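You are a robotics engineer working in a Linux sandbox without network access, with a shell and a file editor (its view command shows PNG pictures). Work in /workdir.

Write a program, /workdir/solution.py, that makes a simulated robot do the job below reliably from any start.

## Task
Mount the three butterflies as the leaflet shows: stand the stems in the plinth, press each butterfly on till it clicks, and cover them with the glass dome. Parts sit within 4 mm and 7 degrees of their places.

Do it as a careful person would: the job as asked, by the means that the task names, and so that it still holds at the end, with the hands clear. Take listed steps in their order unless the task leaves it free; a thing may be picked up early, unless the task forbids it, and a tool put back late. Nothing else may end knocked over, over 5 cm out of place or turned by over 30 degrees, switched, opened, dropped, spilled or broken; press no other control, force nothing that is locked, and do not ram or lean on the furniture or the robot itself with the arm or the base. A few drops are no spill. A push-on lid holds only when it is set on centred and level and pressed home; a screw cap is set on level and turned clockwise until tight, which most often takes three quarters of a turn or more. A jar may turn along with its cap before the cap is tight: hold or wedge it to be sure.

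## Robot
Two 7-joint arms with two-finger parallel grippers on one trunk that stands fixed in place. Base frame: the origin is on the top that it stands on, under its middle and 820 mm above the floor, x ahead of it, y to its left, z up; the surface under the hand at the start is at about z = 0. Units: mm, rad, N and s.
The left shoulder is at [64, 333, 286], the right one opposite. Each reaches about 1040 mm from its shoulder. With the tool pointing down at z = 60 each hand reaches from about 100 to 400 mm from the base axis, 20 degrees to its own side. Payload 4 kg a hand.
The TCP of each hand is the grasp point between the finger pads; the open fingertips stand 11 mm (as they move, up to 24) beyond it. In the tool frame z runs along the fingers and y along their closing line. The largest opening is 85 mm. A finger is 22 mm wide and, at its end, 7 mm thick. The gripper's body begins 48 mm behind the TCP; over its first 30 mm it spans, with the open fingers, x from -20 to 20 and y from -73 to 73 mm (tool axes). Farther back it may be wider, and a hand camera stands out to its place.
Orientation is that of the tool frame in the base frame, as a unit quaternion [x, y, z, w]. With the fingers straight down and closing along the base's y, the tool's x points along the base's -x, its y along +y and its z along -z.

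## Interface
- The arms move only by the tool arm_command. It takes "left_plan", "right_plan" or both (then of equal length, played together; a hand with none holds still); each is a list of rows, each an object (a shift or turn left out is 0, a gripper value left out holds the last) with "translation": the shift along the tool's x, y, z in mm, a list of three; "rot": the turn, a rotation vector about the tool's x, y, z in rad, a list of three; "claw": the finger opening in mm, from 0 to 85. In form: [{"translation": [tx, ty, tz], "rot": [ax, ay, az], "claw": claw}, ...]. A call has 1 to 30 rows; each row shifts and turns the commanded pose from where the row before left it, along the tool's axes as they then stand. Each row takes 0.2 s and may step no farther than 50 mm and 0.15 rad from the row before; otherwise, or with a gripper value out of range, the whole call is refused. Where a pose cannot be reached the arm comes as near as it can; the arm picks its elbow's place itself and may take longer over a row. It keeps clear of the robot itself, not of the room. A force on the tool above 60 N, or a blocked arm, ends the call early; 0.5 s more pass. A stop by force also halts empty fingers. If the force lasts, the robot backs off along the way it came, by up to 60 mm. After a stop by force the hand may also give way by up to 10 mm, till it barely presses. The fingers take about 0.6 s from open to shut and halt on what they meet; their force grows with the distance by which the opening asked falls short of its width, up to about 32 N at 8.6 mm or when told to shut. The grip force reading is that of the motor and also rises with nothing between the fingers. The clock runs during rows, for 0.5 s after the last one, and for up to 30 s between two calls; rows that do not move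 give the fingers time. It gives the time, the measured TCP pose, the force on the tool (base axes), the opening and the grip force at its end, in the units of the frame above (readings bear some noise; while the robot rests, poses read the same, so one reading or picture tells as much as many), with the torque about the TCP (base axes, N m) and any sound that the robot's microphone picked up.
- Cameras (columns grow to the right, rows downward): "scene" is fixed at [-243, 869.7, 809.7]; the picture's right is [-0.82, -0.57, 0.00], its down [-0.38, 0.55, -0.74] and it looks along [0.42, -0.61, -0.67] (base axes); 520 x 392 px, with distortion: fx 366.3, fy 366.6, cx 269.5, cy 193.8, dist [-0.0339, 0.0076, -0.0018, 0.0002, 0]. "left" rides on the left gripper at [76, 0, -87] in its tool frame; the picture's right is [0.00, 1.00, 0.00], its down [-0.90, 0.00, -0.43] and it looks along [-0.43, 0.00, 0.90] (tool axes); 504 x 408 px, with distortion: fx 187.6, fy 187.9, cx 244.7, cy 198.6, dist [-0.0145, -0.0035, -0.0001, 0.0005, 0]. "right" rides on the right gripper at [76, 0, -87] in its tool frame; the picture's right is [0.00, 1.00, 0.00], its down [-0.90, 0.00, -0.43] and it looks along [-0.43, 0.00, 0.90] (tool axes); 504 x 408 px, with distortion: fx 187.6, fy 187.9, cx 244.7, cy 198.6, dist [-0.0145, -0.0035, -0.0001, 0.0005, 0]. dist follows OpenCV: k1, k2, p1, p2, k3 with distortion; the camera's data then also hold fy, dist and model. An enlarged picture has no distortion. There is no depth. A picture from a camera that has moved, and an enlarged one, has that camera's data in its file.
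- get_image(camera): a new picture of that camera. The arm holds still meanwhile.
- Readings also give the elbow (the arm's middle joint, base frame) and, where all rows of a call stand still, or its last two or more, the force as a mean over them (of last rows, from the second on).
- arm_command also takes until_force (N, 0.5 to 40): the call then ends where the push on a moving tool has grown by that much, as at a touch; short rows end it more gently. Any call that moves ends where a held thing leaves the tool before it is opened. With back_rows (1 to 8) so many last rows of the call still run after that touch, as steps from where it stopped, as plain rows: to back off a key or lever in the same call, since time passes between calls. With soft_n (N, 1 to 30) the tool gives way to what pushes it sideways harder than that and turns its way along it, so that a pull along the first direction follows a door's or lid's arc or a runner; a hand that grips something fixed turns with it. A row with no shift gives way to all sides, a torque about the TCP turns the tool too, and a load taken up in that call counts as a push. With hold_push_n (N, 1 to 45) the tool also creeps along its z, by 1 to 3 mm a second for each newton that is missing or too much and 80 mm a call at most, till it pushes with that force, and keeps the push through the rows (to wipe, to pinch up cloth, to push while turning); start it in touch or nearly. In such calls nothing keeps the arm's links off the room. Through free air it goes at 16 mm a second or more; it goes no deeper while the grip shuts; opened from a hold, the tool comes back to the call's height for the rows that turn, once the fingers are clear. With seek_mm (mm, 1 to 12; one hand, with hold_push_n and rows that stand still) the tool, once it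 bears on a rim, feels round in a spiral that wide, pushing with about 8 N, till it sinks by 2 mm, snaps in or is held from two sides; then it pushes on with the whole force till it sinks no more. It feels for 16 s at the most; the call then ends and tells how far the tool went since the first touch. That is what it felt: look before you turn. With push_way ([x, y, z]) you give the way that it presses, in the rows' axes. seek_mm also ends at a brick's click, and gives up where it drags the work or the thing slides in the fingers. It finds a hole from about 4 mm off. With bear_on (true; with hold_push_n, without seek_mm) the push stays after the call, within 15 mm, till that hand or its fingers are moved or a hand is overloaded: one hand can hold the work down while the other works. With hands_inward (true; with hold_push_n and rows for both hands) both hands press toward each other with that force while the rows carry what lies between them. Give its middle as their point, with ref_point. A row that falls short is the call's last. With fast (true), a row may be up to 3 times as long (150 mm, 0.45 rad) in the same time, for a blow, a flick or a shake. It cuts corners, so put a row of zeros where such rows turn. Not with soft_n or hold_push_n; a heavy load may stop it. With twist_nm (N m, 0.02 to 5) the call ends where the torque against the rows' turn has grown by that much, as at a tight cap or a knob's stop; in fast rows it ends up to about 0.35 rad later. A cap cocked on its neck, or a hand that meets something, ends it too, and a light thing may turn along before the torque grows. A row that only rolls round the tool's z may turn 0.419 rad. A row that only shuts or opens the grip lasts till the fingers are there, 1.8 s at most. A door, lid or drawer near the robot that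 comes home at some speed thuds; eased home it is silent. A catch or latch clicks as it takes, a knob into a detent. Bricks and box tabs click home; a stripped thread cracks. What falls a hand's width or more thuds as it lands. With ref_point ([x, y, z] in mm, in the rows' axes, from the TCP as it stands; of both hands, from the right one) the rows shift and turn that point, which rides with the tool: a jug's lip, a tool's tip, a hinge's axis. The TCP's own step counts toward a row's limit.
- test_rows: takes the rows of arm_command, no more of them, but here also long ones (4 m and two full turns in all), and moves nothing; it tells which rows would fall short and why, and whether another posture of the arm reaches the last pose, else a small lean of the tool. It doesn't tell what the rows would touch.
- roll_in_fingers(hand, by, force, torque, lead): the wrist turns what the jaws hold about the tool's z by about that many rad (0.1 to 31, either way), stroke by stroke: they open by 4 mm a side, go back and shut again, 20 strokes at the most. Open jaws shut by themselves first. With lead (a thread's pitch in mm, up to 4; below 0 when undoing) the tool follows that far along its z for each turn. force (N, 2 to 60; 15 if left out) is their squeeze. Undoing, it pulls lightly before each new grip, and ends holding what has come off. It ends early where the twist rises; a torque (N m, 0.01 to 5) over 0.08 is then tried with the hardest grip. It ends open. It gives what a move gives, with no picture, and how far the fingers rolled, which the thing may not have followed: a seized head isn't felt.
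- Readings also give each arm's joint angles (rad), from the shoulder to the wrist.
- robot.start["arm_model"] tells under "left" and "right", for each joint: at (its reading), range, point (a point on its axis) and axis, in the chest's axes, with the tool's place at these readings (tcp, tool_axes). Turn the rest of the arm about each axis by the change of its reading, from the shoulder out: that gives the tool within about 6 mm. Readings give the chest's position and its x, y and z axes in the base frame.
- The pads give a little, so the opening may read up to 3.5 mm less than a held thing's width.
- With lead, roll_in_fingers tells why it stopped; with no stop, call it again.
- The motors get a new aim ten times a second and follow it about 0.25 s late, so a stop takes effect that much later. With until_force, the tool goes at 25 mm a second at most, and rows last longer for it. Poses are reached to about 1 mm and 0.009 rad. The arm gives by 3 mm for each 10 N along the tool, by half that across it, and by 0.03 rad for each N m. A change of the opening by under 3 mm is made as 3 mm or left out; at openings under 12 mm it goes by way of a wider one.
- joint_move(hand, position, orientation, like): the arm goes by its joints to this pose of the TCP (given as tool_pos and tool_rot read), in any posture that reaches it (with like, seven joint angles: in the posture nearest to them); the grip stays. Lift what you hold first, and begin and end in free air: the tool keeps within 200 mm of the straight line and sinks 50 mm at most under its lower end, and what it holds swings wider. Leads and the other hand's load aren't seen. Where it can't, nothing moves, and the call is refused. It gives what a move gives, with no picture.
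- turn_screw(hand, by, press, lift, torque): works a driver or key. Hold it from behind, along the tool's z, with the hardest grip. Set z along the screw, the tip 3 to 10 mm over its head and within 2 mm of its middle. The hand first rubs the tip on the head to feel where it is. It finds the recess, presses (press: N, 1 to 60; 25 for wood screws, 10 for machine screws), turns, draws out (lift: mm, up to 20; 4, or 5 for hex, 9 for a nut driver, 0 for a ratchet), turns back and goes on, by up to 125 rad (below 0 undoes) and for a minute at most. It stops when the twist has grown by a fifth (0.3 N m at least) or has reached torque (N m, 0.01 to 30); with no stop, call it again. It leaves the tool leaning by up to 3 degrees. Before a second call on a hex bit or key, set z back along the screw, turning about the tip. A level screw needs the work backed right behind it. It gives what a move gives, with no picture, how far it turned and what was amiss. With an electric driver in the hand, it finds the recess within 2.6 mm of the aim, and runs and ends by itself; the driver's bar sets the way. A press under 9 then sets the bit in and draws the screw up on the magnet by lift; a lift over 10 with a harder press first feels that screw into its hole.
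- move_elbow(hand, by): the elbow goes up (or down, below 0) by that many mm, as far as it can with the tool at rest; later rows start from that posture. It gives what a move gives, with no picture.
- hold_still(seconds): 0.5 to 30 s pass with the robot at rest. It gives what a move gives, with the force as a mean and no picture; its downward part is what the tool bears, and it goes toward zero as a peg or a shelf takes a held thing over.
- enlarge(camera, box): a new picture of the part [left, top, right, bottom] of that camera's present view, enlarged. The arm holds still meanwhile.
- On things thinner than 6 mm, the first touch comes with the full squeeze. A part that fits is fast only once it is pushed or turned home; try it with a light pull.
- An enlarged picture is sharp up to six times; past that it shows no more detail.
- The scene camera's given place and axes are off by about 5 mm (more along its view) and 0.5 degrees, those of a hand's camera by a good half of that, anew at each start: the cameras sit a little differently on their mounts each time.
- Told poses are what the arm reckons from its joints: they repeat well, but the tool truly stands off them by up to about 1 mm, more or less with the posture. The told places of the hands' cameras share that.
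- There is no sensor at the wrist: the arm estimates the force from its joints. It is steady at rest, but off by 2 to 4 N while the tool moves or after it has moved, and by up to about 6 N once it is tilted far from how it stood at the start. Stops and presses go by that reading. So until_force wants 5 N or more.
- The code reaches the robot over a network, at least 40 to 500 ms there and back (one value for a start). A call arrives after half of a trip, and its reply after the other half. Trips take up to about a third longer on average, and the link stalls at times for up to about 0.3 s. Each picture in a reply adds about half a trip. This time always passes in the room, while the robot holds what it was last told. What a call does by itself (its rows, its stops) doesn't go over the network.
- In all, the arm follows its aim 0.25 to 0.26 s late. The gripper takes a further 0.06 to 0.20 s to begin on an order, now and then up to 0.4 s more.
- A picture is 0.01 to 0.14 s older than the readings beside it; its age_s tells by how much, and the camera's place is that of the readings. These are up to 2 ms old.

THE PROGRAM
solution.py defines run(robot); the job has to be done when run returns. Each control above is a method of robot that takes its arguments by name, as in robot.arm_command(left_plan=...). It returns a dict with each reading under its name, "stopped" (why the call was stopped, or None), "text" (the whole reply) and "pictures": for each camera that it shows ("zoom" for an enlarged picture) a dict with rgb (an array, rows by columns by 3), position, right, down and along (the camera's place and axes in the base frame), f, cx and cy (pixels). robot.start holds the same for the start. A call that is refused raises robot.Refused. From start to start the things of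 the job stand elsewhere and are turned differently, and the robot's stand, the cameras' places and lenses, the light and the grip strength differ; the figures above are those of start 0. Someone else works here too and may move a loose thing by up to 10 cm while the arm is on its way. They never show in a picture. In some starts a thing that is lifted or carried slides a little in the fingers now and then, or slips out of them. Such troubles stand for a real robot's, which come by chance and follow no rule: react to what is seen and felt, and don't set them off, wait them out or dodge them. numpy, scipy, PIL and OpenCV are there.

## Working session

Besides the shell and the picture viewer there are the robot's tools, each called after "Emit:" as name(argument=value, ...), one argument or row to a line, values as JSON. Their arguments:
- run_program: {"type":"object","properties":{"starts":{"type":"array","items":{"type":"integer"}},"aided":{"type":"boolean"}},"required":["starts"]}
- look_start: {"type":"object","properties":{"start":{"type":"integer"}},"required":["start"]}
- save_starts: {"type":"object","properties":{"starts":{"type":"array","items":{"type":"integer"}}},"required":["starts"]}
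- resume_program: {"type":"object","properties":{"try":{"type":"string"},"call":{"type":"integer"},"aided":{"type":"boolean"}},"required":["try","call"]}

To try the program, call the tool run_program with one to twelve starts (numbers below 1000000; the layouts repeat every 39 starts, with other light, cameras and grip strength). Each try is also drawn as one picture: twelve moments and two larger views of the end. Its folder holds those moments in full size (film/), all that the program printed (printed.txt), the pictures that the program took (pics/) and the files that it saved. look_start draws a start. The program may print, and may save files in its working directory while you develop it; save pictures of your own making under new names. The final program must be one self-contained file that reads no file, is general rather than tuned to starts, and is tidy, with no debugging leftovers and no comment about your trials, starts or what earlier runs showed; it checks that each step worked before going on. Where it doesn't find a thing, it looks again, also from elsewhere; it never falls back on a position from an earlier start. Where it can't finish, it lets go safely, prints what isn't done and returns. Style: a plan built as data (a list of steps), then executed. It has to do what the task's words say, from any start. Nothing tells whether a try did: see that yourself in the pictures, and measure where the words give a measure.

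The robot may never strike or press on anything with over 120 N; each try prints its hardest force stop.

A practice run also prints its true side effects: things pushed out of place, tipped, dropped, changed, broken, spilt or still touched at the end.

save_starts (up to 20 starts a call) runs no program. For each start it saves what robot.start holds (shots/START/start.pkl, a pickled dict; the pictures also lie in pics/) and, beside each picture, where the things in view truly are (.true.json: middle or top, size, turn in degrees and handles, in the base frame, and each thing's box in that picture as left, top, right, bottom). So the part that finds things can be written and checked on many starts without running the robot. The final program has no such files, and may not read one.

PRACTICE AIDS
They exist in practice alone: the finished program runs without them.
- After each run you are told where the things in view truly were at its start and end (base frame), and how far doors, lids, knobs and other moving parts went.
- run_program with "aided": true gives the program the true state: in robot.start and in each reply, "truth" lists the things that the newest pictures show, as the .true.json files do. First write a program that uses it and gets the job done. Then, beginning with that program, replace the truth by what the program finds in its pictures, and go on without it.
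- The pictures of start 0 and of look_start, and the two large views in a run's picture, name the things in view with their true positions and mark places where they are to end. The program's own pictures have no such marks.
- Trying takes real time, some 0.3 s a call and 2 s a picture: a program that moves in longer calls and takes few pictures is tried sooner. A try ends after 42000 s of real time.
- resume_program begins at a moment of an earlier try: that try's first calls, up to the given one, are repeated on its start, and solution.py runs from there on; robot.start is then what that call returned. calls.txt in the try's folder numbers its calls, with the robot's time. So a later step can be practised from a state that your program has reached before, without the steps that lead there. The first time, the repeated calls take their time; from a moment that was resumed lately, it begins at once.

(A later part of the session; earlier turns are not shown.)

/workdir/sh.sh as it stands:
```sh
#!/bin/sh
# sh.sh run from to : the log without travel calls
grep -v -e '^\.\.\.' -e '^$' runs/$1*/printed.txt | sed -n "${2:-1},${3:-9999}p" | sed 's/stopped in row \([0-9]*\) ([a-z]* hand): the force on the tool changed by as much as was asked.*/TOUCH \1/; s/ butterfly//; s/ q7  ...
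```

```bash
cd /workdir && ./sh.sh 022_start101 276 345 | cut -c1-200; echo ======; ./sh.sh 022_start95 352 420 | cut -c1-200
```

```text
F134 review short stem [ 314.3 -273.3 14.4] tilt 1.1 yaw -0.6 q 0.67 sh [0.61 0.72] seen [0.42 0.47] pics [108, 109] moved 0.8 err [-0.4 0.4 -0.1] tilt 0
F135 review medium stem [ 314.7 -237.4 14.5] tilt 0.9 yaw -0.6 q 0.70 sh [0.63 0.76] seen [0.51 0.6 ] pics [108, 109] moved 0.5 err [-0.6 0. 0. ] tilt 0
F136 review long stem [ 346.8 -255.3 14.7] tilt 3.0 yaw -0.5 q 0.78 sh [0.78 0.78] seen [0.54 0.74] pics [108, 109] moved 0.7 err [-0.6 -0.7 0.2] tilt 0
 #270 r rows 19 [341.6, -475.3, 228.5] F[1.6, 1.3, -1.6] gap 84.9 
 #271 r rows 19 [324.8, -559.9, 330.7] F[2.1, 0.6, -1.0] gap 84.9 
 #272 l rows 16 [345.8, 230.8, 318.0] F[2.0, -0.4, 0.6] gap 16.1 
 #273 l rows 1 [346.0, 230.1, 318.0] F[3.0, 0.4, 1.3] gap 85.1 
 #274 r rows 1 [324.7, -559.7, 330.5] F[2.0, 0.1, -0.5] gap 34.0 
 #275 r rows 16 [223.2, -26.3, 240.2] F[1.5, -0.6, -0.2] gap 33.6 
F137 take dome [249.9 -40.8 7.7] tilt 7.7 yaw 135.3 q 0.75 sh [0.75 0.75] seen [1. 1.] pics [110, 111] moved 0.9 err [0.5 0.2 0.4] tilt 8
 #278 r rows 2 [224.2, -24.5, 226.4] F[2.3, -1.4, 0.8] gap 33.6 
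 #279 r rows 9 uf10 [227.6, -29.1, 190.0] F[2.2, -1.0, 0.7] gap 33.6 
 #280 r rows 1 [228.9, -28.3, 191.6] F[2.3, -2.0, 0.1] gap 33.6 
 #281 r rows 1 [228.6, -29.0, 190.8] F[2.8, -1.7, -0.2] gap 23.2 
 #282 r rows 25 [228.8, -28.6, 226.1] F[2.4, -1.4, -0.8] gap 0.0 stopped in row 6 (right hand): the held thing left the tool; the commanded pose is now the measured one 
Setback: stopped in row 6 (right hand): the held thing left the tool; the commanded pose is now the measured one
 #283 l rows 1 [346.0, 230.1, 318.0] F[3.0, 0.4, 1.2] gap 85.1 
 #284 r rows 5 [222.5, -25.6, 276.6] F[1.2, -0.7, -1.7] gap 0.0 
 #285 r rows 1 [222.8, -25.6, 276.1] F[1.2, -0.6, -1.7] gap 0.0 
 #286 r rows 16 [326.1, -558.9, 328.4] F[2.4, -0.2, -1.1] gap 0.0 
 #287 r rows 1 [325.8, -559.8, 328.4] F[2.3, 0.0, -0.6] gap 85.1 
 #288 l rows 14 [352.6, 119.4, 315.8] F[1.5, 2.0, 1.0] gap 85.1 
 #289 l rows 14 [359.9, 10.2, 313.5] F[2.7, 1.7, 0.4] gap 85.1 
 #290 r rows 5 [374.7, -399.8, 313.1] F[1.1, -2.2, -0.1] gap 85.1 
F138 check_on board [ 325.1 -200.2 0.6] tilt 0.0 yaw 0.0 q 0.96 sh [0.95 0.97] seen [0.99 0.99] pics [114, 115] moved 0.4
F139 find_plinth plinth [ 324.8 -256.4 8. ] tilt 0.0 yaw -0.6 q 0.82 sh [0.85 0.78] seen [0.61 0.58] pics [116, 117] moved 0.3
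F146 find_plinth plinth [ 324.8 -256.4 8. ] tilt 0.0 yaw 0.1 q 0.77 sh [0.81 0.72] seen [0.54 0.58] pics [116, 117] moved 0.0
F147 find_plinth plinth [ 324.8 -256.4 8. ] tilt 0.0 yaw -0.8 q 0.83 sh [0.86 0.8 ] seen [0.6 0.58] pics [116, 117] moved 0.0
F148 find_plinth plinth [ 324.8 -256.4 8. ] tilt 0.0 yaw -0.7 q 0.79 sh [0.83 0.74] seen [0.55 0.56] pics [116, 117] moved 0.0
F155 register plinth [ 324.8 -256.3 8. ] tilt 0.0 yaw -0.3 q 0.83 sh [0.87 0.79] seen [0.6 0.58] pics [118, 119] moved 0.1
F156 review blue [ 345.8 -256.8 109.1] tilt 0.3 yaw -0.4 q 0.67 sh [0.71 0.64] seen [1. 1.] pics [118, 119] moved 0.2 err [-0.2 0.1 0.1] tilt 0
F157 review orange [ 314.4 -238.1 79. ] tilt 0.1 yaw 179.5 q 0.69 sh [0.68 0.69] seen [1. 0.84] pics [118, 119] moved 0.4 err [-0.6 -0.2 0. ] tilt 0
F158 review yellow [ 314.4 -273.8 49.1] tilt 0.5 yaw 0.3 q 0.70 sh [0.71 0.69] seen [0.47 0.99] pics [118, 119] moved 0.6 err [-0.5 0. 0.1] tilt 0
F159 review short stem [ 314.2 -273.7 14.2] tilt 0.3 yaw -0.3 q 0.68 sh [0.76 0.65] seen [0.22 0.54] pics [118, 119] moved 0.7 err [-0.7 0.2 -0.3] tilt 0
F160 review medium stem [ 314.2 -237.8 14.2] tilt 0.2 yaw -0.3 q 0.70 sh [0.73 0.66] seen [0.64 0.44] pics [118, 119] moved 0.3 err [-0.8 0.1 -0.3] tilt 0
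F161 review long stem [ 345.7 -256.5 14.3] tilt 0.4 yaw -0.3 q 0.73 sh [0.72 0.75] seen [0.71 0.72] pics [118, 119] moved 0.4 err [-0.1 0.1 -0.2] tilt 0
F162 check_on dome [248.5 -34.8 6.7] tilt 6.9 yaw 135.2 q 0.84 sh [0.83 0.85] seen [1. 1.] pics [120, 121] moved 6.2 err [-0.3 -0.6 0.6] tilt 7
 #305 l rows 14 [352.7, 120.1, 317.0] F[1.0, -2.8, 0.4] gap 85.1 
 #306 l rows 14 [345.4, 229.6, 321.4] F[1.6, -1.1, 1.4] gap 85.1 
 #307 r rows 1 [374.3, -400.3, 313.4] F[0.8, -1.6, 0.1] gap 33.6 
 #308 r rows 12 [238.3, -19.0, 240.8] F[1.9, -1.6, -1.1] gap 33.6 
F163 take dome [249.4 -34.6 7.1] tilt 7.0 yaw 135.2 q 0.77 sh [0.75 0.78] seen [1. 1.] pics [126, 127] moved 1.0 err [ 0.5 -0.3 1. ] tilt 7
 #311 r rows 2 [237.5, -18.7, 227.4] F[1.9, -1.5, -0.4] gap 33.6 
 #312 r rows 9 uf10 [235.4, -20.7, 190.8] F[1.8, -0.4, 0.3] gap 33.6 
 #313 r rows 1 [235.3, -21.9, 192.1] F[1.8, 0.2, -0.1] gap 33.6 
 #314 r rows 1 [235.4, -21.7, 192.1] F[1.8, 0.8, 0.1] gap 23.2 
 #315 r rows 25 [234.2, -21.7, 266.6] F[2.5, -0.7, -1.2] gap 0.0 stopped in row 13 (right hand): the held thing left the tool; the commanded pose is now the measured one 
Setback: stopped in row 13 (right hand): the held thing left the tool; the commanded pose is now the measured one
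 #316 l rows 1 [345.4, 229.2, 321.3] F[1.6, -1.2, 1.5] gap 85.1 
 #317 r rows 1 [234.2, -21.7, 266.6] F[2.5, -0.6, -1.3] gap 0.0 
 #318 r rows 16 [325.0, -560.4, 329.3] F[2.0, -0.3, 0.4] gap 0.0 
 #319 r rows 1 [324.7, -560.6, 329.6] F[2.7, -0.5, 0.6] gap 85.1 
 #320 l rows 14 [352.5, 119.6, 316.5] F[1.3, 2.1, 0.1] gap 85.1 
 #321 l rows 14 [360.7, 9.7, 314.0] F[2.0, 1.6, 1.1] gap 85.1 
 #322 r rows 5 [373.8, -399.4, 314.2] F[1.2, -1.6, -0.1] gap 85.1 
F164 check_on board [ 324.9 -200.1 0.8] tilt 0.0 yaw 0.0 q 0.97 sh [0.96 0.97] seen [0.99 0.98] pics [130, 131] moved 0.3
F165 find_plinth plinth [ 324.6 -256.2 8. ] tilt 0.0 yaw -0.5 q 0.82 sh [0.85 0.79] seen [0.61 0.6 ] pics [132, 133] moved 0.1
F172 find_plinth plinth [ 324.6 -256.2 8. ] tilt 0.0 yaw -0.0 q 0.77 sh [0.81 0.73] seen [0.59 0.6 ] pics [132, 133] moved 0.0
F173 find_plinth plinth [ 324.6 -256.2 8. ] tilt 0.0 yaw -0.5 q 0.82 sh [0.85 0.79] seen [0.61 0.61] pics [132, 133] moved 0.0
F174 find_plinth plinth [ 324.6 -256.3 8. ] tilt 0.0 yaw -0.6 q 0.79 sh [0.83 0.75] seen [0.57 0.58] pics [132, 133] moved 0.0
F181 register plinth [ 324.6 -256.2 8. ] tilt 0.0 yaw -0.5 q 0.83 sh [0.87 0.78] seen [0.61 0.6 ] pics [134, 135] moved 0.1
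F182 review blue [ 345.8 -256.7 109.1] tilt 0.2 yaw -0.3 q 0.67 sh [0.7 0.64] seen [1. 1.] pics [134, 135] moved 0.1 err [-0.3 0.2 0.1] tilt 0
F183 review orange [ 314.2 -238. 79.1] tilt 0.1 yaw 179.4 q 0.69 sh [0.69 0.69] seen [1. 0.84] pics [134, 135] moved 0.1 err [-0.7 -0. 0.1] tilt 0
F184 review yellow [ 314.3 -273.7 49.1] tilt 0.6 yaw 0.3 q 0.69 sh [0.67 0.69] seen [0.46 0.99] pics [134, 135] moved 0.1 err [-0.6 0.1 0.1] tilt 0
F185 review short stem [ 314. -273.6 14.1] tilt 0.4 yaw -0.5 q 0.67 sh [0.81 0.62] seen [0.21 0.55] pics [134, 135] moved 0.6 err [-0.9 0.3 -0.4] tilt 0
F186 review medium stem [ 314.1 -237.8 14. ] tilt 0.0 yaw -0.5 q 0.71 sh [0.75 0.65] seen [0.64 0.43] pics [134, 135] moved 0.2 err [-0.9 0.2 -0.5] tilt 0
F187 review long stem [ 345.5 -256.5 14.3] tilt 0.4 yaw -0.5 q 0.72 sh [0.7 0.75] seen [0.71 0.71] pics [134, 135] moved 0.4 err [-0.3 0.2 -0.2] tilt 0
F188 check_on dome [246.6 -32.5 8.7] tilt 4.7 yaw 135.2 q 0.10 sh [0.06 0.13] seen [1. 1.] pics [136, 137] moved 3.0 err [131.1 39. 42.9] tilt 90
F190 find dome [ 308.9 -269.7 8. ] tilt 5.4 yaw -180.0 q 0.32 sh [0.4 0.22] seen [0.3 0.28] pics [128, 129] moved 6.3 err [ 191.5 -202.4 42.1] tilt 90
F192 find dome [ 321.6 -241.1 14.2] tilt 1.6 yaw -0.0 q 0.34 sh [0.46 0.19] seen [0.52 0.43] pics [128, 129] moved 7.5 err [ 214.5 -174.8 48.7] tilt 90
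======
F228 review orange [ 263.8 -287.6 78.9] tilt 0.4 yaw 179.3 q 0.64 sh [0.54 0.74] seen [0.8 0.9] pics [148, 149] moved 0.3 err [-0.3 0.3 -0.1] tilt 0
F229 review yellow [ 263.8 -322.9 48.8] tilt 0.5 yaw -0.8 q 0.64 sh [0.6 0.69] seen [0.99 0.99] pics [148, 149] moved 0.5 err [-0.1 -0.1 -0.2] tilt 0
F230 review short stem [ 263.6 -323.5 14.3] tilt 1.0 yaw -0.5 q 0.65 sh [0.58 0.73] seen [0.53 0.48] pics [148, 149] moved 0.5 err [-0.1 -0.3 -0.2] tilt 0
F231 review medium stem [ 263.8 -287.1 14.6] tilt 1.5 yaw -0.5 q 0.68 sh [0.58 0.78] seen [0.67 0.62] pics [148, 149] moved 0.9 err [-0.4 -0. 0.1] tilt 0
F232 review long stem [ 296.1 -305.4 14.4] tilt 0.8 yaw -0.5 q 0.81 sh [0.71 0.85] seen [0.33 0.73] pics [148, 149] moved 0.6 err [-0.1 -0.1 -0.1] tilt 0
 #352 r rows 19 [291.9, -525.5, 229.3] F[1.6, -0.5, 0.8] gap 85.1 
 #353 r rows 19 [275.9, -609.2, 330.8] F[1.4, 0.2, -0.7] gap 85.1 
 #354 l rows 17 [291.8, 180.0, 321.9] F[-0.8, 1.7, -0.4] gap 15.8 
 #355 l rows 1 [292.1, 179.7, 322.0] F[-0.8, 1.8, -0.4] gap 84.8 
 #356 r rows 1 [275.6, -609.1, 330.3] F[1.3, 0.4, -1.1] gap 33.7 
 #357 r rows 16 [206.4, -95.2, 242.7] F[1.3, 0.5, -0.3] gap 33.7 
F233 take dome [205.9 -93.5 8.4] tilt 0.1 yaw -0.0 q 0.78 sh [0.79 0.76] seen [1. 1.] pics [150, 151] moved 0.6 err [-0.2 0.4 -0.1] tilt 0
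 #360 r rows 2 [205.0, -93.4, 229.1] F[0.0, 0.0, -0.6] gap 33.7 
 #361 r rows 9 uf10 [205.9, -93.1, 192.9] F[1.1, 0.6, 0.7] gap 33.7 
 #362 r rows 1 [205.9, -93.2, 193.2] F[0.4, -0.1, 1.6] gap 23.8 
 #363 r rows 25 [206.0, -92.6, 253.4] F[1.0, 0.1, 0.5] gap 0.0 stopped in row 11 (right hand): the held thing left the tool; the commanded pose is now the measured one 
Setback: stopped in row 11 (right hand): the held thing left the tool; the commanded pose is now the measured one
 #364 l rows 1 [292.1, 179.7, 322.0] F[-0.8, 1.9, -0.4] gap 84.8 
 #365 r rows 1 [206.0, -92.6, 253.3] F[1.3, -0.4, 0.3] gap 0.0 
 #366 r rows 16 [274.8, -611.1, 329.2] F[0.9, 0.0, 0.0] gap 0.0 
 #367 r rows 1 [274.8, -610.8, 329.5] F[1.2, 0.4, -0.6] gap 85.1 
 #368 l rows 14 [300.2, 69.7, 317.7] F[-1.2, 1.8, 0.6] gap 84.8 
 #369 l rows 14 [308.3, -39.5, 313.1] F[0.1, 1.5, 1.2] gap 84.8 
 #370 r rows 5 [323.9, -450.5, 313.6] F[1.0, 1.1, 0.1] gap 85.1 
F234 check_on board [ 274.6 -249.4 0.7] tilt 0.0 yaw 0.1 q 0.96 sh [0.95 0.97] seen [0.95 0.98] pics [154, 155] moved 0.6
F235 find_plinth plinth [ 274.6 -305.6 8. ] tilt 0.0 yaw -0.9 q 0.80 sh [0.8 0.8] seen [0.57 0.56] pics [156, 157] moved 0.1
F242 find_plinth plinth [ 274.6 -305.6 7.9] tilt 0.0 yaw 0.8 q 0.75 sh [0.78 0.73] seen [0.55 0.57] pics [156, 157] moved 0.0
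F243 find_plinth plinth [ 274.6 -305.6 7.9] tilt 0.0 yaw -0.9 q 0.80 sh [0.8 0.8] seen [0.57 0.56] pics [156, 157] moved 0.0
F244 find_plinth plinth [ 274.6 -305.6 7.9] tilt 0.0 yaw -0.6 q 0.75 sh [0.76 0.73] seen [0.56 0.56] pics [156, 157] moved 0.0
F251 register plinth [ 274.6 -305.7 7.9] tilt 0.0 yaw -0.1 q 0.81 sh [0.84 0.78] seen [0.56 0.58] pics [158, 159] moved 0.1
F252 review blue [ 296. -306.1 109.1] tilt 0.2 yaw 0.2 q 0.69 sh [0.7 0.68] seen [1. 1.] pics [158, 159] moved 0.2 err [ 0. -0.1 0.1] tilt 0
F253 review orange [ 263.7 -287.8 79. ] tilt 0.4 yaw 179.0 q 0.68 sh [0.63 0.74] seen [1. 0.85] pics [158, 159] moved 0.2 err [-0.4 -0. -0. ] tilt 0
F254 review yellow [ 263.9 -323.3 49.1] tilt 0.6 yaw -1.4 q 0.72 sh [0.63 0.76] seen [0.51 0.99] pics [158, 159] moved 0.6 err [-0.1 -0.5 0.1] tilt 0
F255 review short stem [ 264. -323.4 14.3] tilt 0.2 yaw -0.1 q 0.69 sh [0.65 0.72] seen [0.24 0.55] pics [158, 159] moved 0.7 err [-0.1 -0.4 -0.2] tilt 0
F256 review medium stem [ 263.6 -287.6 14.2] tilt 0.3 yaw -0.1 q 0.68 sh [0.63 0.76] seen [0.63 0.42] pics [158, 159] moved 0.6 err [-0.4 0.2 -0.3] tilt 0
F257 review long stem [ 295.7 -305.6 14. ] tilt 0.6 yaw -0.1 q 0.74 sh [0.7 0.78] seen [0.71 0.72] pics [158, 159] moved 0.3 err [-0. -0.1 -0.5] tilt 0
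F258 check_on dome [199.5 -95.1 8.2] tilt 5.7 yaw -0.1 q 0.49 sh [0.5 0.48] seen [1. 0.99] pics [160, 161] moved 7.7 err [ 4.4 -2.6 1.3] tilt 8
F260 find dome [ 257.9 -319.4 7.1] tilt 5.6 yaw 180.0 q 0.34 sh [0.37 0.31] seen [0.34 0.33] pics [152, 153] moved 6.6 err [ 62.2 -229.7 0.1] tilt 8
F261 find dome [200.7 -98.4 8.1] tilt 9.2 yaw 135.3 q 0.53 sh [0.5 0.56] seen [0.99 0.92] pics [152, 153] moved 7.9 err [ 1.3 -2.2 0.4] tilt 8
F265 find dome [ 267.5 -293.8 12.4] tilt 2.5 yaw -0.0 q 0.34 sh [0.44 0.21] seen [0.48 0.37] pics [152, 153] moved 4.5 err [ 84. -206.7 5.8] tilt 8
F268 find dome [195.5 -90.1 6.6] tilt 7.0 yaw 135.3 q 0.51 sh [0.48 0.53] seen [1. 0.99] pics [152, 153] moved 7.6 err [-1.8 2.5 -0.5] tilt 8
F269 find dome [201.5 -98.3 8.3] tilt 9.3 yaw 179.4 q 0.53 sh [0.5 0.56] seen [0.99 0.93] pics [152, 153] moved 2.8 err [ 1.9 -2.1 0.6] tilt 8
F270 find dome [198.2 -94.5 7.7] tilt 8.0 yaw 179.6 q 0.86 sh [0.83 0.88] seen [1. 0.99] pics [162, 163] moved 4.4 err [-0.1 -0.2 0.3] tilt 8
 #387 l rows 14 [301.5, 70.7, 317.0] F[0.6, -0.3, 0.8] gap 84.8 
 #388 l rows 14 [294.6, 180.3, 321.2] F[-0.6, 1.4, 0.1] gap 84.8 
 #389 r rows 1 [323.9, -450.5, 313.6] F[1.0, 1.0, 0.2] gap 34.0 
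 #390 r rows 12 [181.1, -79.6, 242.4] F[0.4, 1.4, -0.6] gap 34.0 
F271 take dome [199. -93.8 8.4] tilt 8.1 yaw 179.6 q 0.79 sh [0.76 0.82] seen [1. 1.] pics [168, 169] moved 1.2 err [0.6 0.5 1. ] tilt 8
 #393 r rows 2 [181.8, -80.3, 228.0] F[1.3, -0.5, -0.4] gap 34.0 
 #394 r rows 9 uf10 [178.5, -83.2, 192.8] F[1.8, 0.9, -0.9] gap 34.0 
 #395 r rows 1 [179.5, -82.8, 192.8] F[1.9, 0.3, -1.6] gap 34.0 
 #396 r rows 1 [179.6, -82.9, 192.8] F[2.1, 0.5, -1.3] gap 23.8 
 #397 r rows 25 [181.1, -82.3, 340.8] F[0.9, 0.2, -2.8] gap 23.8 
F272 glance plinth [ 275.2 -305.7 7.6] tilt 0.1 yaw 0.5 q 0.90 sh [0.9] seen [0.59] pics [170] moved 0.7
 #399 r rows 10 [280.0, -306.8, 357.3] F[-0.1, 1.7, -3.4] gap 23.8 
 #400 r rows 1 [278.7, -307.2, 357.6] F[1.3, 1.9, -2.9] gap 23.8 
F273 glance plinth [ 274.6 -305.3 7.8] tilt 0.1 yaw 0.3 q 0.83 sh [0.83] seen [0.5] pics [171] moved 0.4 err [-0.4 0.7 -0.2] tilt 0
 #402 l rows 18 [295.1, -190.6, 179.2] F[-0.5, 3.4, -0.2] gap 84.8 
F274 glance plinth [ 275.3 -305.6 8. ] tilt 0.1 yaw 0.2 q 0.76 sh [0.76] seen [0.67] pics [173] moved 0.8 err [ 0.4 0.4 -0. ] tilt 0
 #405 l rows 9 [364.2, -230.2, 180.0] F[-1.1, 2.1, -3.4] gap 84.8 
F275 register plinth [ 274.8 -305.5 7.7] tilt 0.0 yaw -0.2 q 0.67 sh [0.7 0.61 0.72] seen [0.65 0.67 0.49] pics [172, 174, 175] moved 0.3 err [-0.2 0.5 -0.3] tilt 0
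F276 gauge dome [ 273.2 -306.7 171.8] tilt 0.4 yaw 165.1 q 0.74 sh [0.68 0.65 0.83] seen [0.56 0.56 0.92] pics [172, 174, 175] moved 1.6 err [-0.2 -0.3 0.3] tilt 0
 #408 r rows 13 [278.4, -306.2, 233.7] F[0.3, 0.7, -3.6] gap 23.8 
F277 glance plinth [ 275.2 -305.8 7.9] tilt 0.1 yaw 0.4 q 0.68 sh [0.68] seen [0.66] pics [176] moved 0.6 err [ 0.2 0.2 -0.1] tilt 0
 #410 l rows 9 [289.6, -224.0, 178.5] F[-1.1, 2.6, -1.0] gap 84.8 
F278 glance plinth [ 275.2 -306. 7.7] tilt 0.2 yaw 0.3 q 0.71 sh [0.71] seen [0.61] pics [178] moved 0.7 err [ 0.3 0. -0.3] tilt 0
 #413 l rows 11 [311.2, -191.2, 154.3] F[-0.5, 2.5, -1.2] gap 84.8 
 #414 l rows 11 [332.3, -156.9, 128.1] F[-1.0, 2.7, -1.8] gap 84.8 
F279 register plinth [ 275.1 -305.8 7.7] tilt 0.0 yaw -0.7 q 0.62 sh [0.68 0.64 0.54] seen [0.61 0.65 0.52] pics [177, 179, 180] moved 0.4 err [ 0.1 0.2 -0.3] tilt 0
```

```bash
cd /workdir && grep -c "left the tool" runs/0*/printed.txt | grep -v ":0"; echo; grep -B3 "^  #.*left the tool" runs/0*/printed.txt | cut -c1-190 | grep -v "^--" | grep -v "glance" | sed 's/stopped in row/SIR/; s/: the held thing left.*/ LEFT/; s/.printed.txt//'
```

```text
runs/019_start47/printed.txt:2
runs/022_start101/printed.txt:4
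runs/022_start79/printed.txt:2
runs/022_start85/printed.txt:2
runs/022_start95/printed.txt:2

runs/019_start47-  #283 r rows 2  [235.5, -14.1, 225.5] F[0.8, -0.3, 1.2] gap 34.0 q7 0.515  
runs/019_start47-  #284 r rows 9 {'until_force': 10} [240.0, -16.6, 192.1] F[0.3, 0.1, -0.2] gap 34.0 q7 0.545  
runs/019_start47-  #285 r rows 1  [239.7, -16.2, 192.1] F[1.4, 0.4, 0.5] gap 23.1 q7 0.564  
runs/019_start47:  #286 r rows 25  [239.8, -16.3, 232.8] F[1.3, -0.5, -1.8] gap 0.0 q7 0.529 SIR 7 (right hand) LEFT
runs/022_start101-  #279 r rows 9 {'until_force': 10} [227.6, -29.1, 190.0] F[2.2, -1.0, 0.7] gap 33.6 q7 -1.365  
runs/022_start101-  #280 r rows 1  [228.9, -28.3, 191.6] F[2.3, -2.0, 0.1] gap 33.6 q7 -1.363  
runs/022_start101-  #281 r rows 1  [228.6, -29.0, 190.8] F[2.8, -1.7, -0.2] gap 23.2 q7 -1.363  
runs/022_start101:  #282 r rows 25  [228.8, -28.6, 226.1] F[2.4, -1.4, -0.8] gap 0.0 q7 -1.321 SIR 6 (right hand) LEFT
runs/022_start101-  #312 r rows 9 {'until_force': 10} [235.4, -20.7, 190.8] F[1.8, -0.4, 0.3] gap 33.6 q7 -0.915  
runs/022_start101-  #313 r rows 1  [235.3, -21.9, 192.1] F[1.8, 0.2, -0.1] gap 33.6 q7 -0.915  
runs/022_start101-  #314 r rows 1  [235.4, -21.7, 192.1] F[1.8, 0.8, 0.1] gap 23.2 q7 -0.915  
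runs/022_start101:  #315 r rows 25  [234.2, -21.7, 266.6] F[2.5, -0.7, -1.2] gap 0.0 q7 -0.958 SIR 13 (right hand) LEFT
runs/022_start79-  #66 r rows 2  [325.8, -201.2, 154.5] F[-0.6, 2.2, 1.1] gap 16.3 q7 -0.113  
runs/022_start79-  #67 r rows 9 {'until_force': 10} [319.6, -202.1, 119.4] F[0.4, -0.2, 0.9] gap 16.3 q7 -0.115  
runs/022_start79-  #68 r rows 1  [319.6, -201.1, 119.4] F[0.8, -0.8, 2.2] gap 5.5 q7 -0.126  
runs/022_start79:  #69 r rows 6  [319.1, -200.7, 152.2] F[0.1, -0.5, -0.9] gap 0.0 q7 -0.127 SIR 6 (right hand) LEFT
runs/022_start85-  #177 r rows 1  [305.8, -428.7, 57.8] F[1.3, 3.3, 1.2] gap 4.8 q7 -0.248  
runs/022_start85-  #178 r rows 4  [305.9, -428.3, 80.7] F[-0.1, 3.2, 1.2] gap 4.8 q7 -0.316  
runs/022_start85:  #180 r rows 4  [312.9, -345.8, 122.7] F[1.0, 3.2, 2.3] gap 0.0 q7 -0.71 SIR 4 (right hand) LEFT
runs/022_start95-  #360 r rows 2  [205.0, -93.4, 229.1] F[0.0, 0.0, -0.6] gap 33.7 q7 -1.038  
runs/022_start95-  #361 r rows 9 {'until_force': 10} [205.9, -93.1, 192.9] F[1.1, 0.6, 0.7] gap 33.7 q7 -1.11  
runs/022_start95-  #362 r rows 1  [205.9, -93.2, 193.2] F[0.4, -0.1, 1.6] gap 23.8 q7 -1.108  
runs/022_start95:  #363 r rows 25  [206.0, -92.6, 253.4] F[1.0, 0.1, 0.5] gap 0.0 q7 -1.023 SIR 11 (right hand) LEFT
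```

```bash
cd /workdir && ./sh.sh 022_start91 40 185 | grep -v "glance\|find_plinth" | cut -c1-200
```

```text
F41 calibrate plinth [ 324.4 -254.4 8. ] tilt 0.0 yaw -0.0 q 0.88 sh [0.87 0.87 0.9 0.89] seen [1. 1. 1. 1.] pics [12, 13, 14, 15] moved 1.2 err [-0.6 1.6 0. ] tilt 0
 #35 l rows 14 [353.4, 120.1, 317.0] F[-1.5, -0.2, 1.0] gap 85.2 
 #36 l rows 14 [361.2, 10.4, 313.1] F[-0.9, 0.2, 0.2] gap 85.2 
 #37 r rows 12 [374.3, -399.5, 313.4] F[0.4, 1.3, -1.4] gap 85.2 
F42 check_on board [ 324.4 -199. 0.3] tilt 0.0 yaw -0.0 q 0.90 sh [0.88 0.92] seen [1. 1.] pics [16, 17] moved 1.2
F43 check_on dome [277.1 -60.2 9.1] tilt 0.3 yaw 0.0 q 0.78 sh [0.79 0.77] seen [1. 1.] pics [18, 19] moved 3.5 err [-0.8 1.3 0.6] tilt 0
F44 find yellow [ 261.4 -369.4 15.4] tilt 1.5 yaw -0.1 q 0.59 sh [0.72 0. 0.46 0. ] seen [0.92 0. 0.91 0. ] pics [20, 21, 22, 23] moved 1.1 err [-43. 1.4 -0.6] tilt 0
F45 find yellow [ 303.7 -369.7 15.5] tilt 1.3 yaw 0.3 q 0.62 sh [0.71 0. 0.53 0. ] seen [0.9 0. 0.88 0. ] pics [20, 21, 22, 23] moved 1.1 err [-1. 1.7 -0.5] tilt 0
F46 find yellow [ 345.6 -369.2 15.6] tilt 1.0 yaw 0.0 q 0.64 sh [0.67 0. 0.6 0. ] seen [0.94 0. 0.81 0. ] pics [20, 21, 22, 23] moved 1.1 err [41. 1.7 -0.4] tilt 0
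F47 find blue [ 345.8 -369.2 15.5] tilt 0.9 yaw -0.4 q 0.69 sh [0.72 0.66] seen [0.94 0.81] pics [24, 25] moved 0.2 err [82.9 1.5 -0.5] tilt 0
F48 find orange [ 304.1 -369.5 15.8] tilt 0.2 yaw 0.1 q 0.72 sh [0.77 0.68] seen [0.87 0.89] pics [26, 27] moved 0.4 err [-42.9 1.6 -0.2] tilt 0
F49 find yellow [ 261.9 -369. 15.5] tilt 1.5 yaw -0.9 q 0.68 sh [0.73 0.63] seen [0.94 0.92] pics [28, 29] moved 0.2 err [-43.3 1.4 -0.5] tilt 0
F50 find short stem [ 290.1 -152.2 12.8] tilt 3.7 yaw -0.1 q 0.35 sh [0.25 0.29 0.48 0.39] seen [0.92 0.92 0.82 0.82] pics [20, 21, 22, 23] moved 1.3 err [ -82.8 -141.1 4.2] tilt 0
F52 find short stem [ 363.9 -151.7 13.5] tilt 0.4 yaw -0.0 q 0.44 sh [0.4 0.4 0.49 0.48] seen [0.87 0.87 0.85 0.85] pics [20, 21, 22, 23] moved 1.3 err [ -7.9 -141.7 5. ] tilt 0
F53 find long stem [ 364. -151.4 12.3] tilt 0.2 yaw -0.0 q 0.80 sh [0.81 0.78] seen [0.92 0.9 ] pics [30, 31] moved 1.2 err [-0.9 1.5 -0.2] tilt 0
F54 find medium stem [ 364.1 -151.6 13.4] tilt 0.1 yaw -0.0 q 0.66 sh [0.68 0.63] seen [0.9 0.89] pics [30, 31] moved 0.1 err [75.1 1.4 0.9] tilt 0
F55 find short stem [ 364.1 -151.6 13.4] tilt 0.1 yaw -0.0 q 0.58 sh [0.59 0.57] seen [0.87 0.85] pics [30, 31] moved 0.1 err [ -7.9 -141.6 4.9] tilt 0
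F58 find medium stem [ 361.7 -145.1 36.4] tilt 1.5 yaw -0.0 q 0.42 sh [0.45 0.46 0.31 0.39] seen [1. 1. 0.52 0.59] pics [20, 21, 22, 23] moved 3.7 err [73. 6.9 23.8] tilt 0
F63 find medium stem [371. -9.1 9.9] tilt 0.5 yaw 0.0 q 0.39 sh [0. 0.36 0. 0.42] seen [0. 1. 0. 1.] pics [20, 21, 22, 23] moved 2.4 err [ 82.3 144. -2.6] tilt 0
F64 find medium stem [ 362.9 -148.6 28.9] tilt 2.2 yaw -0.0 q 0.46 sh [0.53 0.54 0.37 0.38] seen [0.83 0.83 0.75 0.76] pics [20, 21, 22, 23] moved 8.7 err [74.4 3. 16.4] tilt 0
F67 find medium stem [ 351.9 -369.5 7. ] tilt 6.0 yaw 0.2 q 0.30 sh [0.25 0. 0.34 0. ] seen [0.68 0. 0.89 0. ] pics [20, 21, 22, 23] moved 3.9 err [ 60.3 -219.4 -5.7] tilt 0
F79 find medium stem [ 359.9 -140.9 30.7] tilt 5.9 yaw -0.1 q 0.45 sh [0.51 0.54 0.32 0.34] seen [0.96 0.96 0.55 0.58] pics [20, 21, 22, 23] moved 3.9 err [72.3 8.5 18. ] tilt 0
F82 find medium stem [ 359.9 -140.9 30.3] tilt 5.7 yaw -0.1 q 0.43 sh [0.49 0.32] seen [0.98 0.55] pics [32, 33] moved 0.4 err [72.2 8.7 17.6] tilt 0
F83 find short stem [ 359.3 -141.1 30.5] tilt 5.8 yaw -0.1 q 0.34 sh [0.41 0.22] seen [1. 0.61] pics [32, 33] moved 1.5 err [ -12.7 -133.4 21.8] tilt 0
F84 find medium stem [ 361.8 -145.9 35.6] tilt 0.5 yaw -0.0 q 0.42 sh [0.44 0.4 ] seen [1. 0.6] pics [34, 35] moved 0.8 err [72.7 7.4 23.1] tilt 0
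F86 find short stem [ 261.5 -349.5 6.7] tilt 2.7 yaw -0.0 q 0.31 sh [0.51 0. 0.04 0. ] seen [0.88 0. 0.66 0. ] pics [20, 21, 22, 23] moved 2.9 err [-109.6 -340. -1.8] tilt 0
F88 find short stem [ 302.9 -349.9 7.6] tilt 3.3 yaw -0.0 q 0.33 sh [0.52 0. 0.01 0. ] seen [0.88 0. 0.52 0. ] pics [20, 21, 22, 23] moved 1.4 err [ -69.3 -338.6 -1. ] tilt 0
F92 find short stem [ 372.4 -225.4 18.9] tilt 4.0 yaw 0.0 q 0.31 sh [0.34 0.34 0.28 0.29] seen [0.89 0.89 0.91 0.91] pics [20, 21, 22, 23] moved 3.6 err [ 0.2 -217. 10.3] tilt 0
F93 find short stem [ 357.8 -140.9 32.2] tilt 6.0 yaw -0.1 q 0.32 sh [0.36 0.39 0.23 0.23] seen [1. 1. 0.62 0.62] pics [20, 21, 22, 23] moved 2.4 err [ -13.3 -133.1 23.6] tilt 0
F95 find short stem [371.3 -8.3 9.4] tilt 1.2 yaw 0.0 q 0.58 sh [0. 0.57 0. 0.59] seen [0. 1. 0. 1.] pics [20, 21, 22, 23] moved 2.2 err [-0.8 1.2 0.8] tilt 0
F96 find short stem [ 259.5 -104.5 7.8] tilt 1.0 yaw -0.0 q 0.32 sh [0.66 0.64 0.26 0.26] seen [0.16 0.16 0.94 0.94] pics [20, 21, 22, 23] moved 5.8 err [-112.7 -94.2 -0.7] tilt 0
F98 find short stem [ 357.8 -140.8 32.4] tilt 6.0 yaw -0.1 q 0.32 sh [0.36 0.39 0.23 0.22] seen [1. 1. 0.62 0.62] pics [20, 21, 22, 23] moved 2.2 err [ -13.4 -133. 23.8] tilt 0
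F99 find short stem [ 268.4 -371.8 5.3] tilt 7.0 yaw 0.2 q 0.37 sh [0.23 0. 0.5 0. ] seen [0.83 0. 0.94 0. ] pics [20, 21, 22, 23] moved 3.8 err [-101.3 -360.4 -3.4] tilt 0
F100 find short stem [ 349.7 -368.9 4.8] tilt 4.7 yaw -0.1 q 0.38 sh [0.22 0. 0.48 0. ] seen [0.47 0. 0.85 0. ] pics [20, 21, 22, 23] moved 6.1 err [ -21.4 -360.5 -3.8] tilt 0
F101 find short stem [ 355.4 -371.1 16.6] tilt 1.5 yaw 0.0 q 0.30 sh [0.19 0. 0.39 0. ] seen [0.71 0. 1. 0. ] pics [20, 21, 22, 23] moved 3.2 err [ -17.1 -361.2 8.1] tilt 0
F105 find short stem [370. 2.2 1.2] tilt 2.6 yaw -0.0 q 0.36 sh [0. 0.13 0. 0.61] seen [0. 1. 0. 0.89] pics [20, 21, 22, 23] moved 1.3 err [-1.9 11.2 -7.3] tilt 0
F106 find short stem [371.3 -8.1 9.2] tilt 1.3 yaw 0.0 q 0.57 sh [0. 0.57 0. 0.58] seen [0. 1. 0. 1.] pics [20, 21, 22, 23] moved 2.0 err [-0.7 1.4 0.7] tilt 0
F114 find medium stem [371.2 -8.9 9.8] tilt 0.1 yaw 0.0 q 0.56 sh [0.6 0.52] seen [1. 1.] pics [36, 37] moved 0.4 err [ 82.2 144.1 -2.7] tilt 0
F115 find short stem [371.3 -8.7 9.5] tilt 0.3 yaw -0.0 q 0.78 sh [0.84 0.72] seen [1. 1.] pics [36, 37] moved 0.2 err [-0.8 1.2 1. ] tilt 0
F116 find medium stem [ 285.9 -453.5 3.5] tilt 90.4 yaw 29.4 q 0.41 sh [0.53 0. 0.3 0. ] seen [0.87 0. 1. 0. ] pics [20, 21, 22, 23] moved 5.9 err [ 29.5 -282.1 -46.7] tilt 0
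F117 find medium stem [ 280.6 -403.7 46.9] tilt 105.0 yaw 12.7 q 0.40 sh [0.59 0. 0.23 0. ] seen [0.84 0. 0.96 0. ] pics [20, 21, 22, 23] moved 2.3 err [ 27. -243. -12.8] tilt 0
F118 find medium stem [ 355.1 -419.3 2.5] tilt 92.4 yaw 13.8 q 0.37 sh [0.5 0. 0.27 0. ] seen [0.78 0. 1. 0. ] pics [20, 21, 22, 23] moved 10.3 err [ 102.5 -257.4 -49.1] tilt 0
F119 find medium stem [ 351.9 -394.6 14.2] tilt 88.3 yaw -0.2 q 0.50 sh [0.51 0. 0.49 0. ] seen [0.93 0. 1. 0. ] pics [20, 21, 22, 23] moved 5.3 err [ 100.3 -241.8 -34.7] tilt 0
F120 find medium stem [ 347.2 -367.5 40.8] tilt 85.5 yaw 3.5 q 0.33 sh [0.54 0. 0.14 0. ] seen [0.93 0. 0.96 0. ] pics [20, 21, 22, 23] moved 5.7 err [ 95.5 -212.3 -6.2] tilt 0
F121 find medium stem [ 432.7 -409.6 2. ] tilt 79.6 yaw 167.8 q 0.37 sh [0.58 0. 0.19 0. ] seen [0.79 0. 0.93 0. ] pics [20, 21, 22, 23] moved 3.0 err [ 107.7 -248.7 -41.2] tilt 0
F122 find medium stem [ 424.4 -401.2 11.2] tilt 86.8 yaw 174.2 q 0.44 sh [0.6 0. 0.3 0. ] seen [0.89 0. 0.99 0. ] pics [20, 21, 22, 23] moved 4.5 err [ 98.1 -244.4 -36.7] tilt 0
F123 find medium stem [ 421.2 -372.1 37.3] tilt 87.1 yaw 176.2 q 0.35 sh [0.63 0. 0.09 0. ] seen [0.92 0. 0.96 0. ] pics [20, 21, 22, 23] moved 0.8 err [ 94.8 -216.6 -10.8] tilt 0
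F124 find medium stem [ 329.8 -425.4 -6.7] tilt 80.9 yaw 7.9 q 0.42 sh [0.6 0. 0.27 0. ] seen [0.8 0. 1. 0. ] pics [20, 21, 22, 23] moved 9.3 err [ 77.5 -267.4 -50.8] tilt 0
F125 find medium stem [ 328.3 -414.2 4.3] tilt 91.6 yaw -3.3 q 0.39 sh [0.52 0. 0.3 0. ] seen [0.78 0. 1. 0. ] pics [20, 21, 22, 23] moved 11.0 err [ 76.7 -263.3 -46.8] tilt 0
F126 find medium stem [ 415.3 -326.9 8.5] tilt 89.3 yaw 90.0 q 0.54 sh [0.53 0.46 0.56 0.73] seen [0.87 0.8 0.96 0.23] pics [20, 21, 22, 23] moved 6.5 err [ 126.3 -136.4 -41. ] tilt 0
F127 find medium stem [230. -2.7 8.5] tilt 89.8 yaw -0.4 q 0.57 sh [0. 0.6 0. 0.52] seen [0. 0.95 0. 0.58] pics [20, 21, 22, 23] moved 7.2 err [-21.5 150.1 -41.4] tilt 0
F128 find medium stem [296.5 -3.3 11.9] tilt 90.2 yaw 0.6 q 0.44 sh [0. 0.48 0. 0.39] seen [0. 0.98 0. 0.83] pics [20, 21, 22, 23] moved 1.5 err [ 45. 150.1 -38.3] tilt 0
F129 find medium stem [294.2 -3.4 18. ] tilt 90.8 yaw 0.8 q 0.44 sh [0. 0.46 0. 0.41] seen [0. 1. 0. 0.92] pics [20, 21, 22, 23] moved 4.6 err [ 42.7 150.1 -32.6] tilt 0
F130 find medium stem [294.9 -2.1 40.7] tilt 88.8 yaw 0.7 q 0.32 sh [0. 0.49 0. 0.13] seen [0. 1. 0. 0.93] pics [20, 21, 22, 23] moved 2.5 err [ 43.4 151.3 -8.5] tilt 0
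F131 find medium stem [280.2 -3.1 12. ] tilt 89.9 yaw -0.0 q 0.44 sh [0. 0.5 0. 0.37] seen [0. 0.98 0. 0.91] pics [20, 21, 22, 23] moved 2.1 err [ 28.7 149.9 -37.9] tilt 0
F132 find medium stem [415.4 0.8 7.5] tilt 89.3 yaw -90.2 q 0.57 sh [0.82 0.65 0. 0.43] seen [0.28 0.78 0. 0.93] pics [20, 21, 22, 23] moved 5.6 err [126.3 116.3 -42. ] tilt 0
F133 find medium stem [337. -3. 12.1] tilt 90.4 yaw 0.6 q 0.42 sh [0. 0.43 0. 0.39] seen [0. 0.93 0. 0.81] pics [20, 21, 22, 23] moved 1.2 err [ 85.5 150.4 -38.2] tilt 0
F134 find medium stem [335.5 -2.4 16.6] tilt 89.6 yaw -0.0 q 0.43 sh [0. 0.46 0. 0.4 ] seen [0. 0.94 0. 0.88] pics [20, 21, 22, 23] moved 5.2 err [ 84. 150.6 -33.1] tilt 0
F136 find medium stem [ 415.2 -322.9 11.3] tilt 92.4 yaw -90.1 q 0.54 sh [0.44 0. 0.63 0. ] seen [0.89 0. 0.95 0. ] pics [20, 21, 22, 23] moved 2.9 err [ 126.1 -207.3 -40.3] tilt 0
F137 find medium stem [ 349. -394.6 13.9] tilt 87.9 yaw -0.2 q 0.52 sh [0.5 0. 0.54 0. ] seen [0.89 0. 1. 0. ] pics [20, 21, 22, 23] moved 4.5 err [ 97.4 -241.7 -34.8] tilt 0
F138 find medium stem [ 350.8 -394.6 33.7] tilt 103.9 yaw 0.1 q 0.51 sh [0.49 0. 0.52 0. ] seen [0.94 0. 1. 0. ] pics [20, 21, 22, 23] moved 10.6 err [ 98.2 -241.5 -25.4] tilt 0
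F139 find medium stem [ 414.9 -397.9 8.2] tilt 87.9 yaw 89.9 q 0.55 sh [0.47 0. 0.63 0. ] seen [0.81 0. 0.92 0. ] pics [20, 21, 22, 23] moved 4.2 err [ 126. -207.4 -40.5] tilt 0
F145 find medium stem [233.5 -74.8 16.2] tilt 100.9 yaw 91.9 q 0.36 sh [0.36 0.45 0.29 0.32] seen [0.58 0.78 0.59 0.68] pics [20, 21, 22, 23] moved 4.7 err [-56.7 115. -40.9] tilt 0
F147 find medium stem [234.1 -49.3 20.1] tilt 110.5 yaw -93.4 q 0.36 sh [0.4 0.41 0.3 0.31] seen [0.8 0.8 0.61 0.61] pics [20, 21, 22, 23] moved 1.4 err [-57.3 68.6 -43. ] tilt 0
F148 find medium stem [ 415.1 -326.5 8. ] tilt 90.4 yaw 90.0 q 0.50 sh [0.42 0.56] seen [0.59 0.75] pics [38, 39] moved 1.0 err [ 126.1 -136. -42.3] tilt 0
F150 find medium stem [229.4 -2.1 6.6] tilt 89.7 yaw -0.3 q 0.58 sh [0.61 0.55] seen [0.6 0.54] pics [42, 43] moved 2.0 err [-22.1 150.7 -43.2] tilt 0
F151 find medium stem [ 415.3 -322.5 7.6] tilt 89.6 yaw -90.1 q 0.44 sh [0.47 0.4 ] seen [0.58 0.54] pics [44, 45] moved 2.6 err [ 126.2 -207. -42.1] tilt 0
F152 find medium stem [ 348.6 -394.6 14.1] tilt 89.5 yaw -0.1 q 0.55 sh [0.52 0.57] seen [0.89 1. ] pics [46, 47] moved 0.5 err [ 97.1 -241.7 -35.6] tilt 0
 #70 r rows 5 [322.9, -559.1, 330.6] F[-0.8, 1.9, 1.2] gap 85.2 
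 #71 l rows 1 [361.0, 10.6, 313.1] F[-1.0, 0.2, 0.2] gap 15.6 
 #74 l rows 7 [363.5, -152.9, 170.6] F[-2.0, -0.2, 1.1] gap 15.6 
F155 take long stem [ 364.4 -152.4 12.7] tilt 0.2 yaw -0.0 q 0.83 sh [0.85 0.81] seen [0.99 0.73] pics [50, 51] moved 1.2 err [-0.6 0.5 0.2] tilt 0
 #77 l rows 2 [364.3, -152.5, 155.1] F[-0.6, 0.1, 0.2] gap 15.6 
 #78 l rows 9 uf10 [363.7, -152.4, 119.6] F[-0.3, 0.2, 1.1] gap 15.6 
 #79 l rows 1 [363.8, -152.5, 120.1] F[-0.1, 0.2, 1.3] gap 6.0 
 #80 l rows 6 [364.4, -152.5, 153.7] F[-0.5, -0.1, 0.1] gap 6.0 
 #83 l rows 5 [344.7, -254.7, 153.5] F[-1.0, 0.8, -0.4] gap 6.0 
 #85 r rows 15 [382.0, -456.6, 199.1] F[-0.4, 0.7, 0.4] gap 85.2 
 #86 r rows 15 [440.8, -352.0, 69.9] F[-1.8, -0.4, 1.2] gap 85.2 
 #89 r rows 6 [324.8, -398.9, 103.1] F[-0.2, 2.4, 3.0] gap 85.2 
F160 register plinth [ 325. -254.9 8.1] tilt 0.0 yaw -0.1 q 0.87 sh [0.89 0.76 0.95] seen [0.94 0.95 0.96] pics [55, 57, 58] moved 0.8 err [0. 1.1 0.1] tilt 0
F161 gauge long stem [ 345.1 -254.1 46. ] tilt 0.7 yaw -0.1 q 0.76 sh [0.8 0.75 0.73] seen [0.62 0.81 0.82] pics [55, 57, 58] moved 1.3 err [-0.3 1.2 0.5] tilt 1
 #92 l rows 1 [344.5, -256.1, 145.4] F[-1.8, 0.4, 0.7] gap 6.0 
 #93 l rows 1 [344.6, -255.7, 144.9] F[-2.0, 0.6, 0.1] gap 6.0 
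 #94 l rows 1 [345.6, -256.2, 144.6] F[-1.8, 0.6, 0.6] gap 6.0 
 #95 l rows 1 [343.8, -256.2, 145.2] F[-1.9, -0.4, 0.2] gap 6.0 
 #96 l rows 1 [344.9, -256.3, 144.7] F[0.1, -0.5, 0.7] gap 6.0 
 #97 l rows 14 uf7 [345.1, -256.7, 122.1] F[-1.7, 1.3, 6.7] gap 6.0 
 #98 l rows 1 [345.1, -256.5, 122.0] F[-0.9, 0.1, 1.1] gap 16.8 
 #99 l rows 6 [344.7, -256.2, 168.3] F[-1.2, 0.6, -0.4] gap 16.8 
F162 register plinth [ 324.9 -255.2 8.1] tilt 0.0 yaw 0.2 q 0.82 sh [0.92 0.73] seen [0.88 0.87] pics [59, 60] moved 0.3 err [-0.1 0.8 0.1] tilt 0
F163 review long stem [ 345.9 -254.8 14.6] tilt 0.2 yaw 0.2 q 0.79 sh [0.82 0.75] seen [0.99 0.85] pics [59, 60] moved 0.6 err [0. 0.1 0.1] tilt 0
 #102 r rows 16 [324.8, -478.7, 216.2] F[-0.5, 2.4, 1.0] gap 85.2 
 #103 r rows 16 [324.4, -558.8, 330.5] F[1.3, 1.9, -0.9] gap 85.2 
 #104 l rows 14 [345.9, -12.3, 244.1] F[-0.1, -0.3, 0.6] gap 16.8 
 #105 l rows 14 [343.4, 231.0, 318.8] F[-1.4, -0.1, 0.3] gap 16.8 
 #106 l rows 1 [343.5, 230.8, 318.7] F[-1.4, -0.2, 0.4] gap 84.8 
 #107 r rows 1 [324.4, -558.8, 330.2] F[1.3, 1.9, -0.8] gap 19.6 
 #109 r rows 9 [372.5, -414.6, 82.8] F[-1.4, 2.9, -1.1] gap 19.6 
F165 take medium stem [ 349.9 -396.3 12.3] tilt 80.7 yaw -2.8 q 0.53 sh [0. 0.53] seen [0. 1.] pics [62, 63] moved 3.2 err [ 97.8 -245.1 -31.6] tilt 0
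 #112 r rows 6 [363.6, -411.3, 71.7] F[-0.4, 1.1, 0.8] gap 19.6 
 #113 r rows 10 uf10 [366.8, -403.3, 36.3] F[-2.2, -1.1, 1.5] gap 19.6 
 #114 r rows 1 [366.8, -403.2, 36.4] F[-2.3, -1.1, 1.6] gap 0.0 
 #115 r rows 1 [366.8, -403.3, 36.3] F[-2.2, -1.2, 1.5] gap 18.8 
Setback: the fingers did not get hold of the medium stem
 #116 l rows 1 [343.4, 230.7, 318.7] F[-1.3, -0.2, 0.5] gap 84.8 
 #117 r rows 5 [363.2, -415.9, 84.3] F[-0.1, 1.4, 0.1] gap 18.8 
 #118 r rows 16 [363.0, -415.7, 244.8] F[-0.5, 0.8, -0.7] gap 18.8 
 #119 r rows 5 [324.7, -558.7, 330.1] F[-0.7, 1.8, 1.2] gap 18.8 
 #120 r rows 1 [324.9, -558.3, 329.8] F[-0.7, 1.7, 1.3] gap 85.2 
 #121 l rows 14 [351.0, 120.8, 316.5] F[-0.7, -0.3, 0.6] gap 84.8 
 #122 l rows 14 [360.1, 11.2, 313.7] F[-1.4, 0.0, 0.9] gap 84.8 
 #123 r rows 5 [373.1, -397.9, 312.2] F[0.4, 1.0, 2.1] gap 85.2 
F166 check_on board [ 324.5 -199.1 0.4] tilt 0.0 yaw -0.0 q 0.93 sh [0.91 0.95] seen [0.96 0.91] pics [66, 67] moved 0.2
F183 register plinth [ 324.4 -255.3 7.7] tilt 0.0 yaw 0.1 q 0.88 sh [0.91 0.85] seen [0.8 0.81] pics [70, 71] moved 0.1
F184 review long stem [ 345.4 -254.7 13.9] tilt 0.3 yaw 0.1 q 0.82 sh [0.84 0.8 ] seen [0.88 0.92] pics [70, 71] moved 0.5 err [-0.4 0.1 -0.6] tilt 0
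F185 check_on dome [277.2 -60.2 8.9] tilt 0.3 yaw 0.0 q 0.78 sh [0.79 0.77] seen [1. 1.] pics [72, 73] moved 0.2 err [-0.7 1.4 0.4] tilt 0
F186 check_on blue [ 262.3 -369.6 15.7] tilt 0.2 yaw 0.2 q 0.69 sh [0.74 0.65] seen [0.88 0.9 ] pics [78, 79] moved 0.6 err [-0.8 1.5 -0.3] tilt 0
F187 check_on orange [ 346. -369.5 15.3] tilt 0.6 yaw -0.3 q 0.68 sh [0.69 0.67] seen [0.92 0.8 ] pics [80, 81] moved 0.4 err [-0.9 1.3 -0.7] tilt 0
F188 check_on yellow [ 304.3 -369.6 15.9] tilt 0.2 yaw 0.0 q 0.71 sh [0.75 0.67] seen [0.89 0.9 ] pics [82, 83] moved 0.2 err [-0.7 1.5 -0.1] tilt 0
F189 check_on medium stem [ 349.2 -394.6 14.3] tilt 89.3 yaw -0.1 q 0.54 sh [0.51 0.57] seen [0.89 1. ] pics [84, 85] moved 0.6 err [ 97.7 -241.7 -35.2] tilt 0
F190 check_on short stem [371.4 -8.9 9.4] tilt 0.4 yaw -0.0 q 0.77 sh [0.81 0.73] seen [1. 1.] pics [86, 87] moved 0.3 err [-0.6 1. 0.9] tilt 0
 #148 l rows 14 [353.3, 120.7, 316.2] F[-0.5, -0.9, -1.3] gap 84.8 
 #149 l rows 14 [344.3, 231.7, 320.9] F[-1.6, 0.1, 0.0] gap 84.8 
 #150 r rows 1 [372.7, -398.7, 312.4] F[0.4, 1.0, 2.0] gap 18.8 
 #152 r rows 7 [373.3, -413.9, 83.9] F[-1.0, 1.6, 1.9] gap 18.8 
F192 take medium stem [ 350.1 -396.1 12. ] tilt 80.1 yaw -2.9 q 0.52 sh [0. 0.52] seen [0. 1.] pics [89, 90] moved 2.9 err [ 98. -245. -31.6] tilt 0
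 #155 r rows 5 [363.2, -411.5, 71.0] F[-0.8, 1.3, 2.4] gap 18.8 
 #156 r rows 9 uf10 [366.6, -403.0, 35.5] F[-0.9, 2.0, 2.4] gap 18.8 
 #157 r rows 1 [366.6, -403.1, 35.7] F[-0.9, 2.1, 2.3] gap 0.0 
 #158 r rows 1 [366.6, -403.1, 35.6] F[-0.9, 2.0, 2.4] gap 18.8 
Setback: the fingers did not get hold of the medium stem
 #159 l rows 1 [344.4, 231.2, 320.9] F[-1.6, 0.1, 0.0] gap 84.8 
 #160 r rows 5 [361.9, -416.8, 84.3] F[-1.7, 0.0, -0.5] gap 18.8 
```

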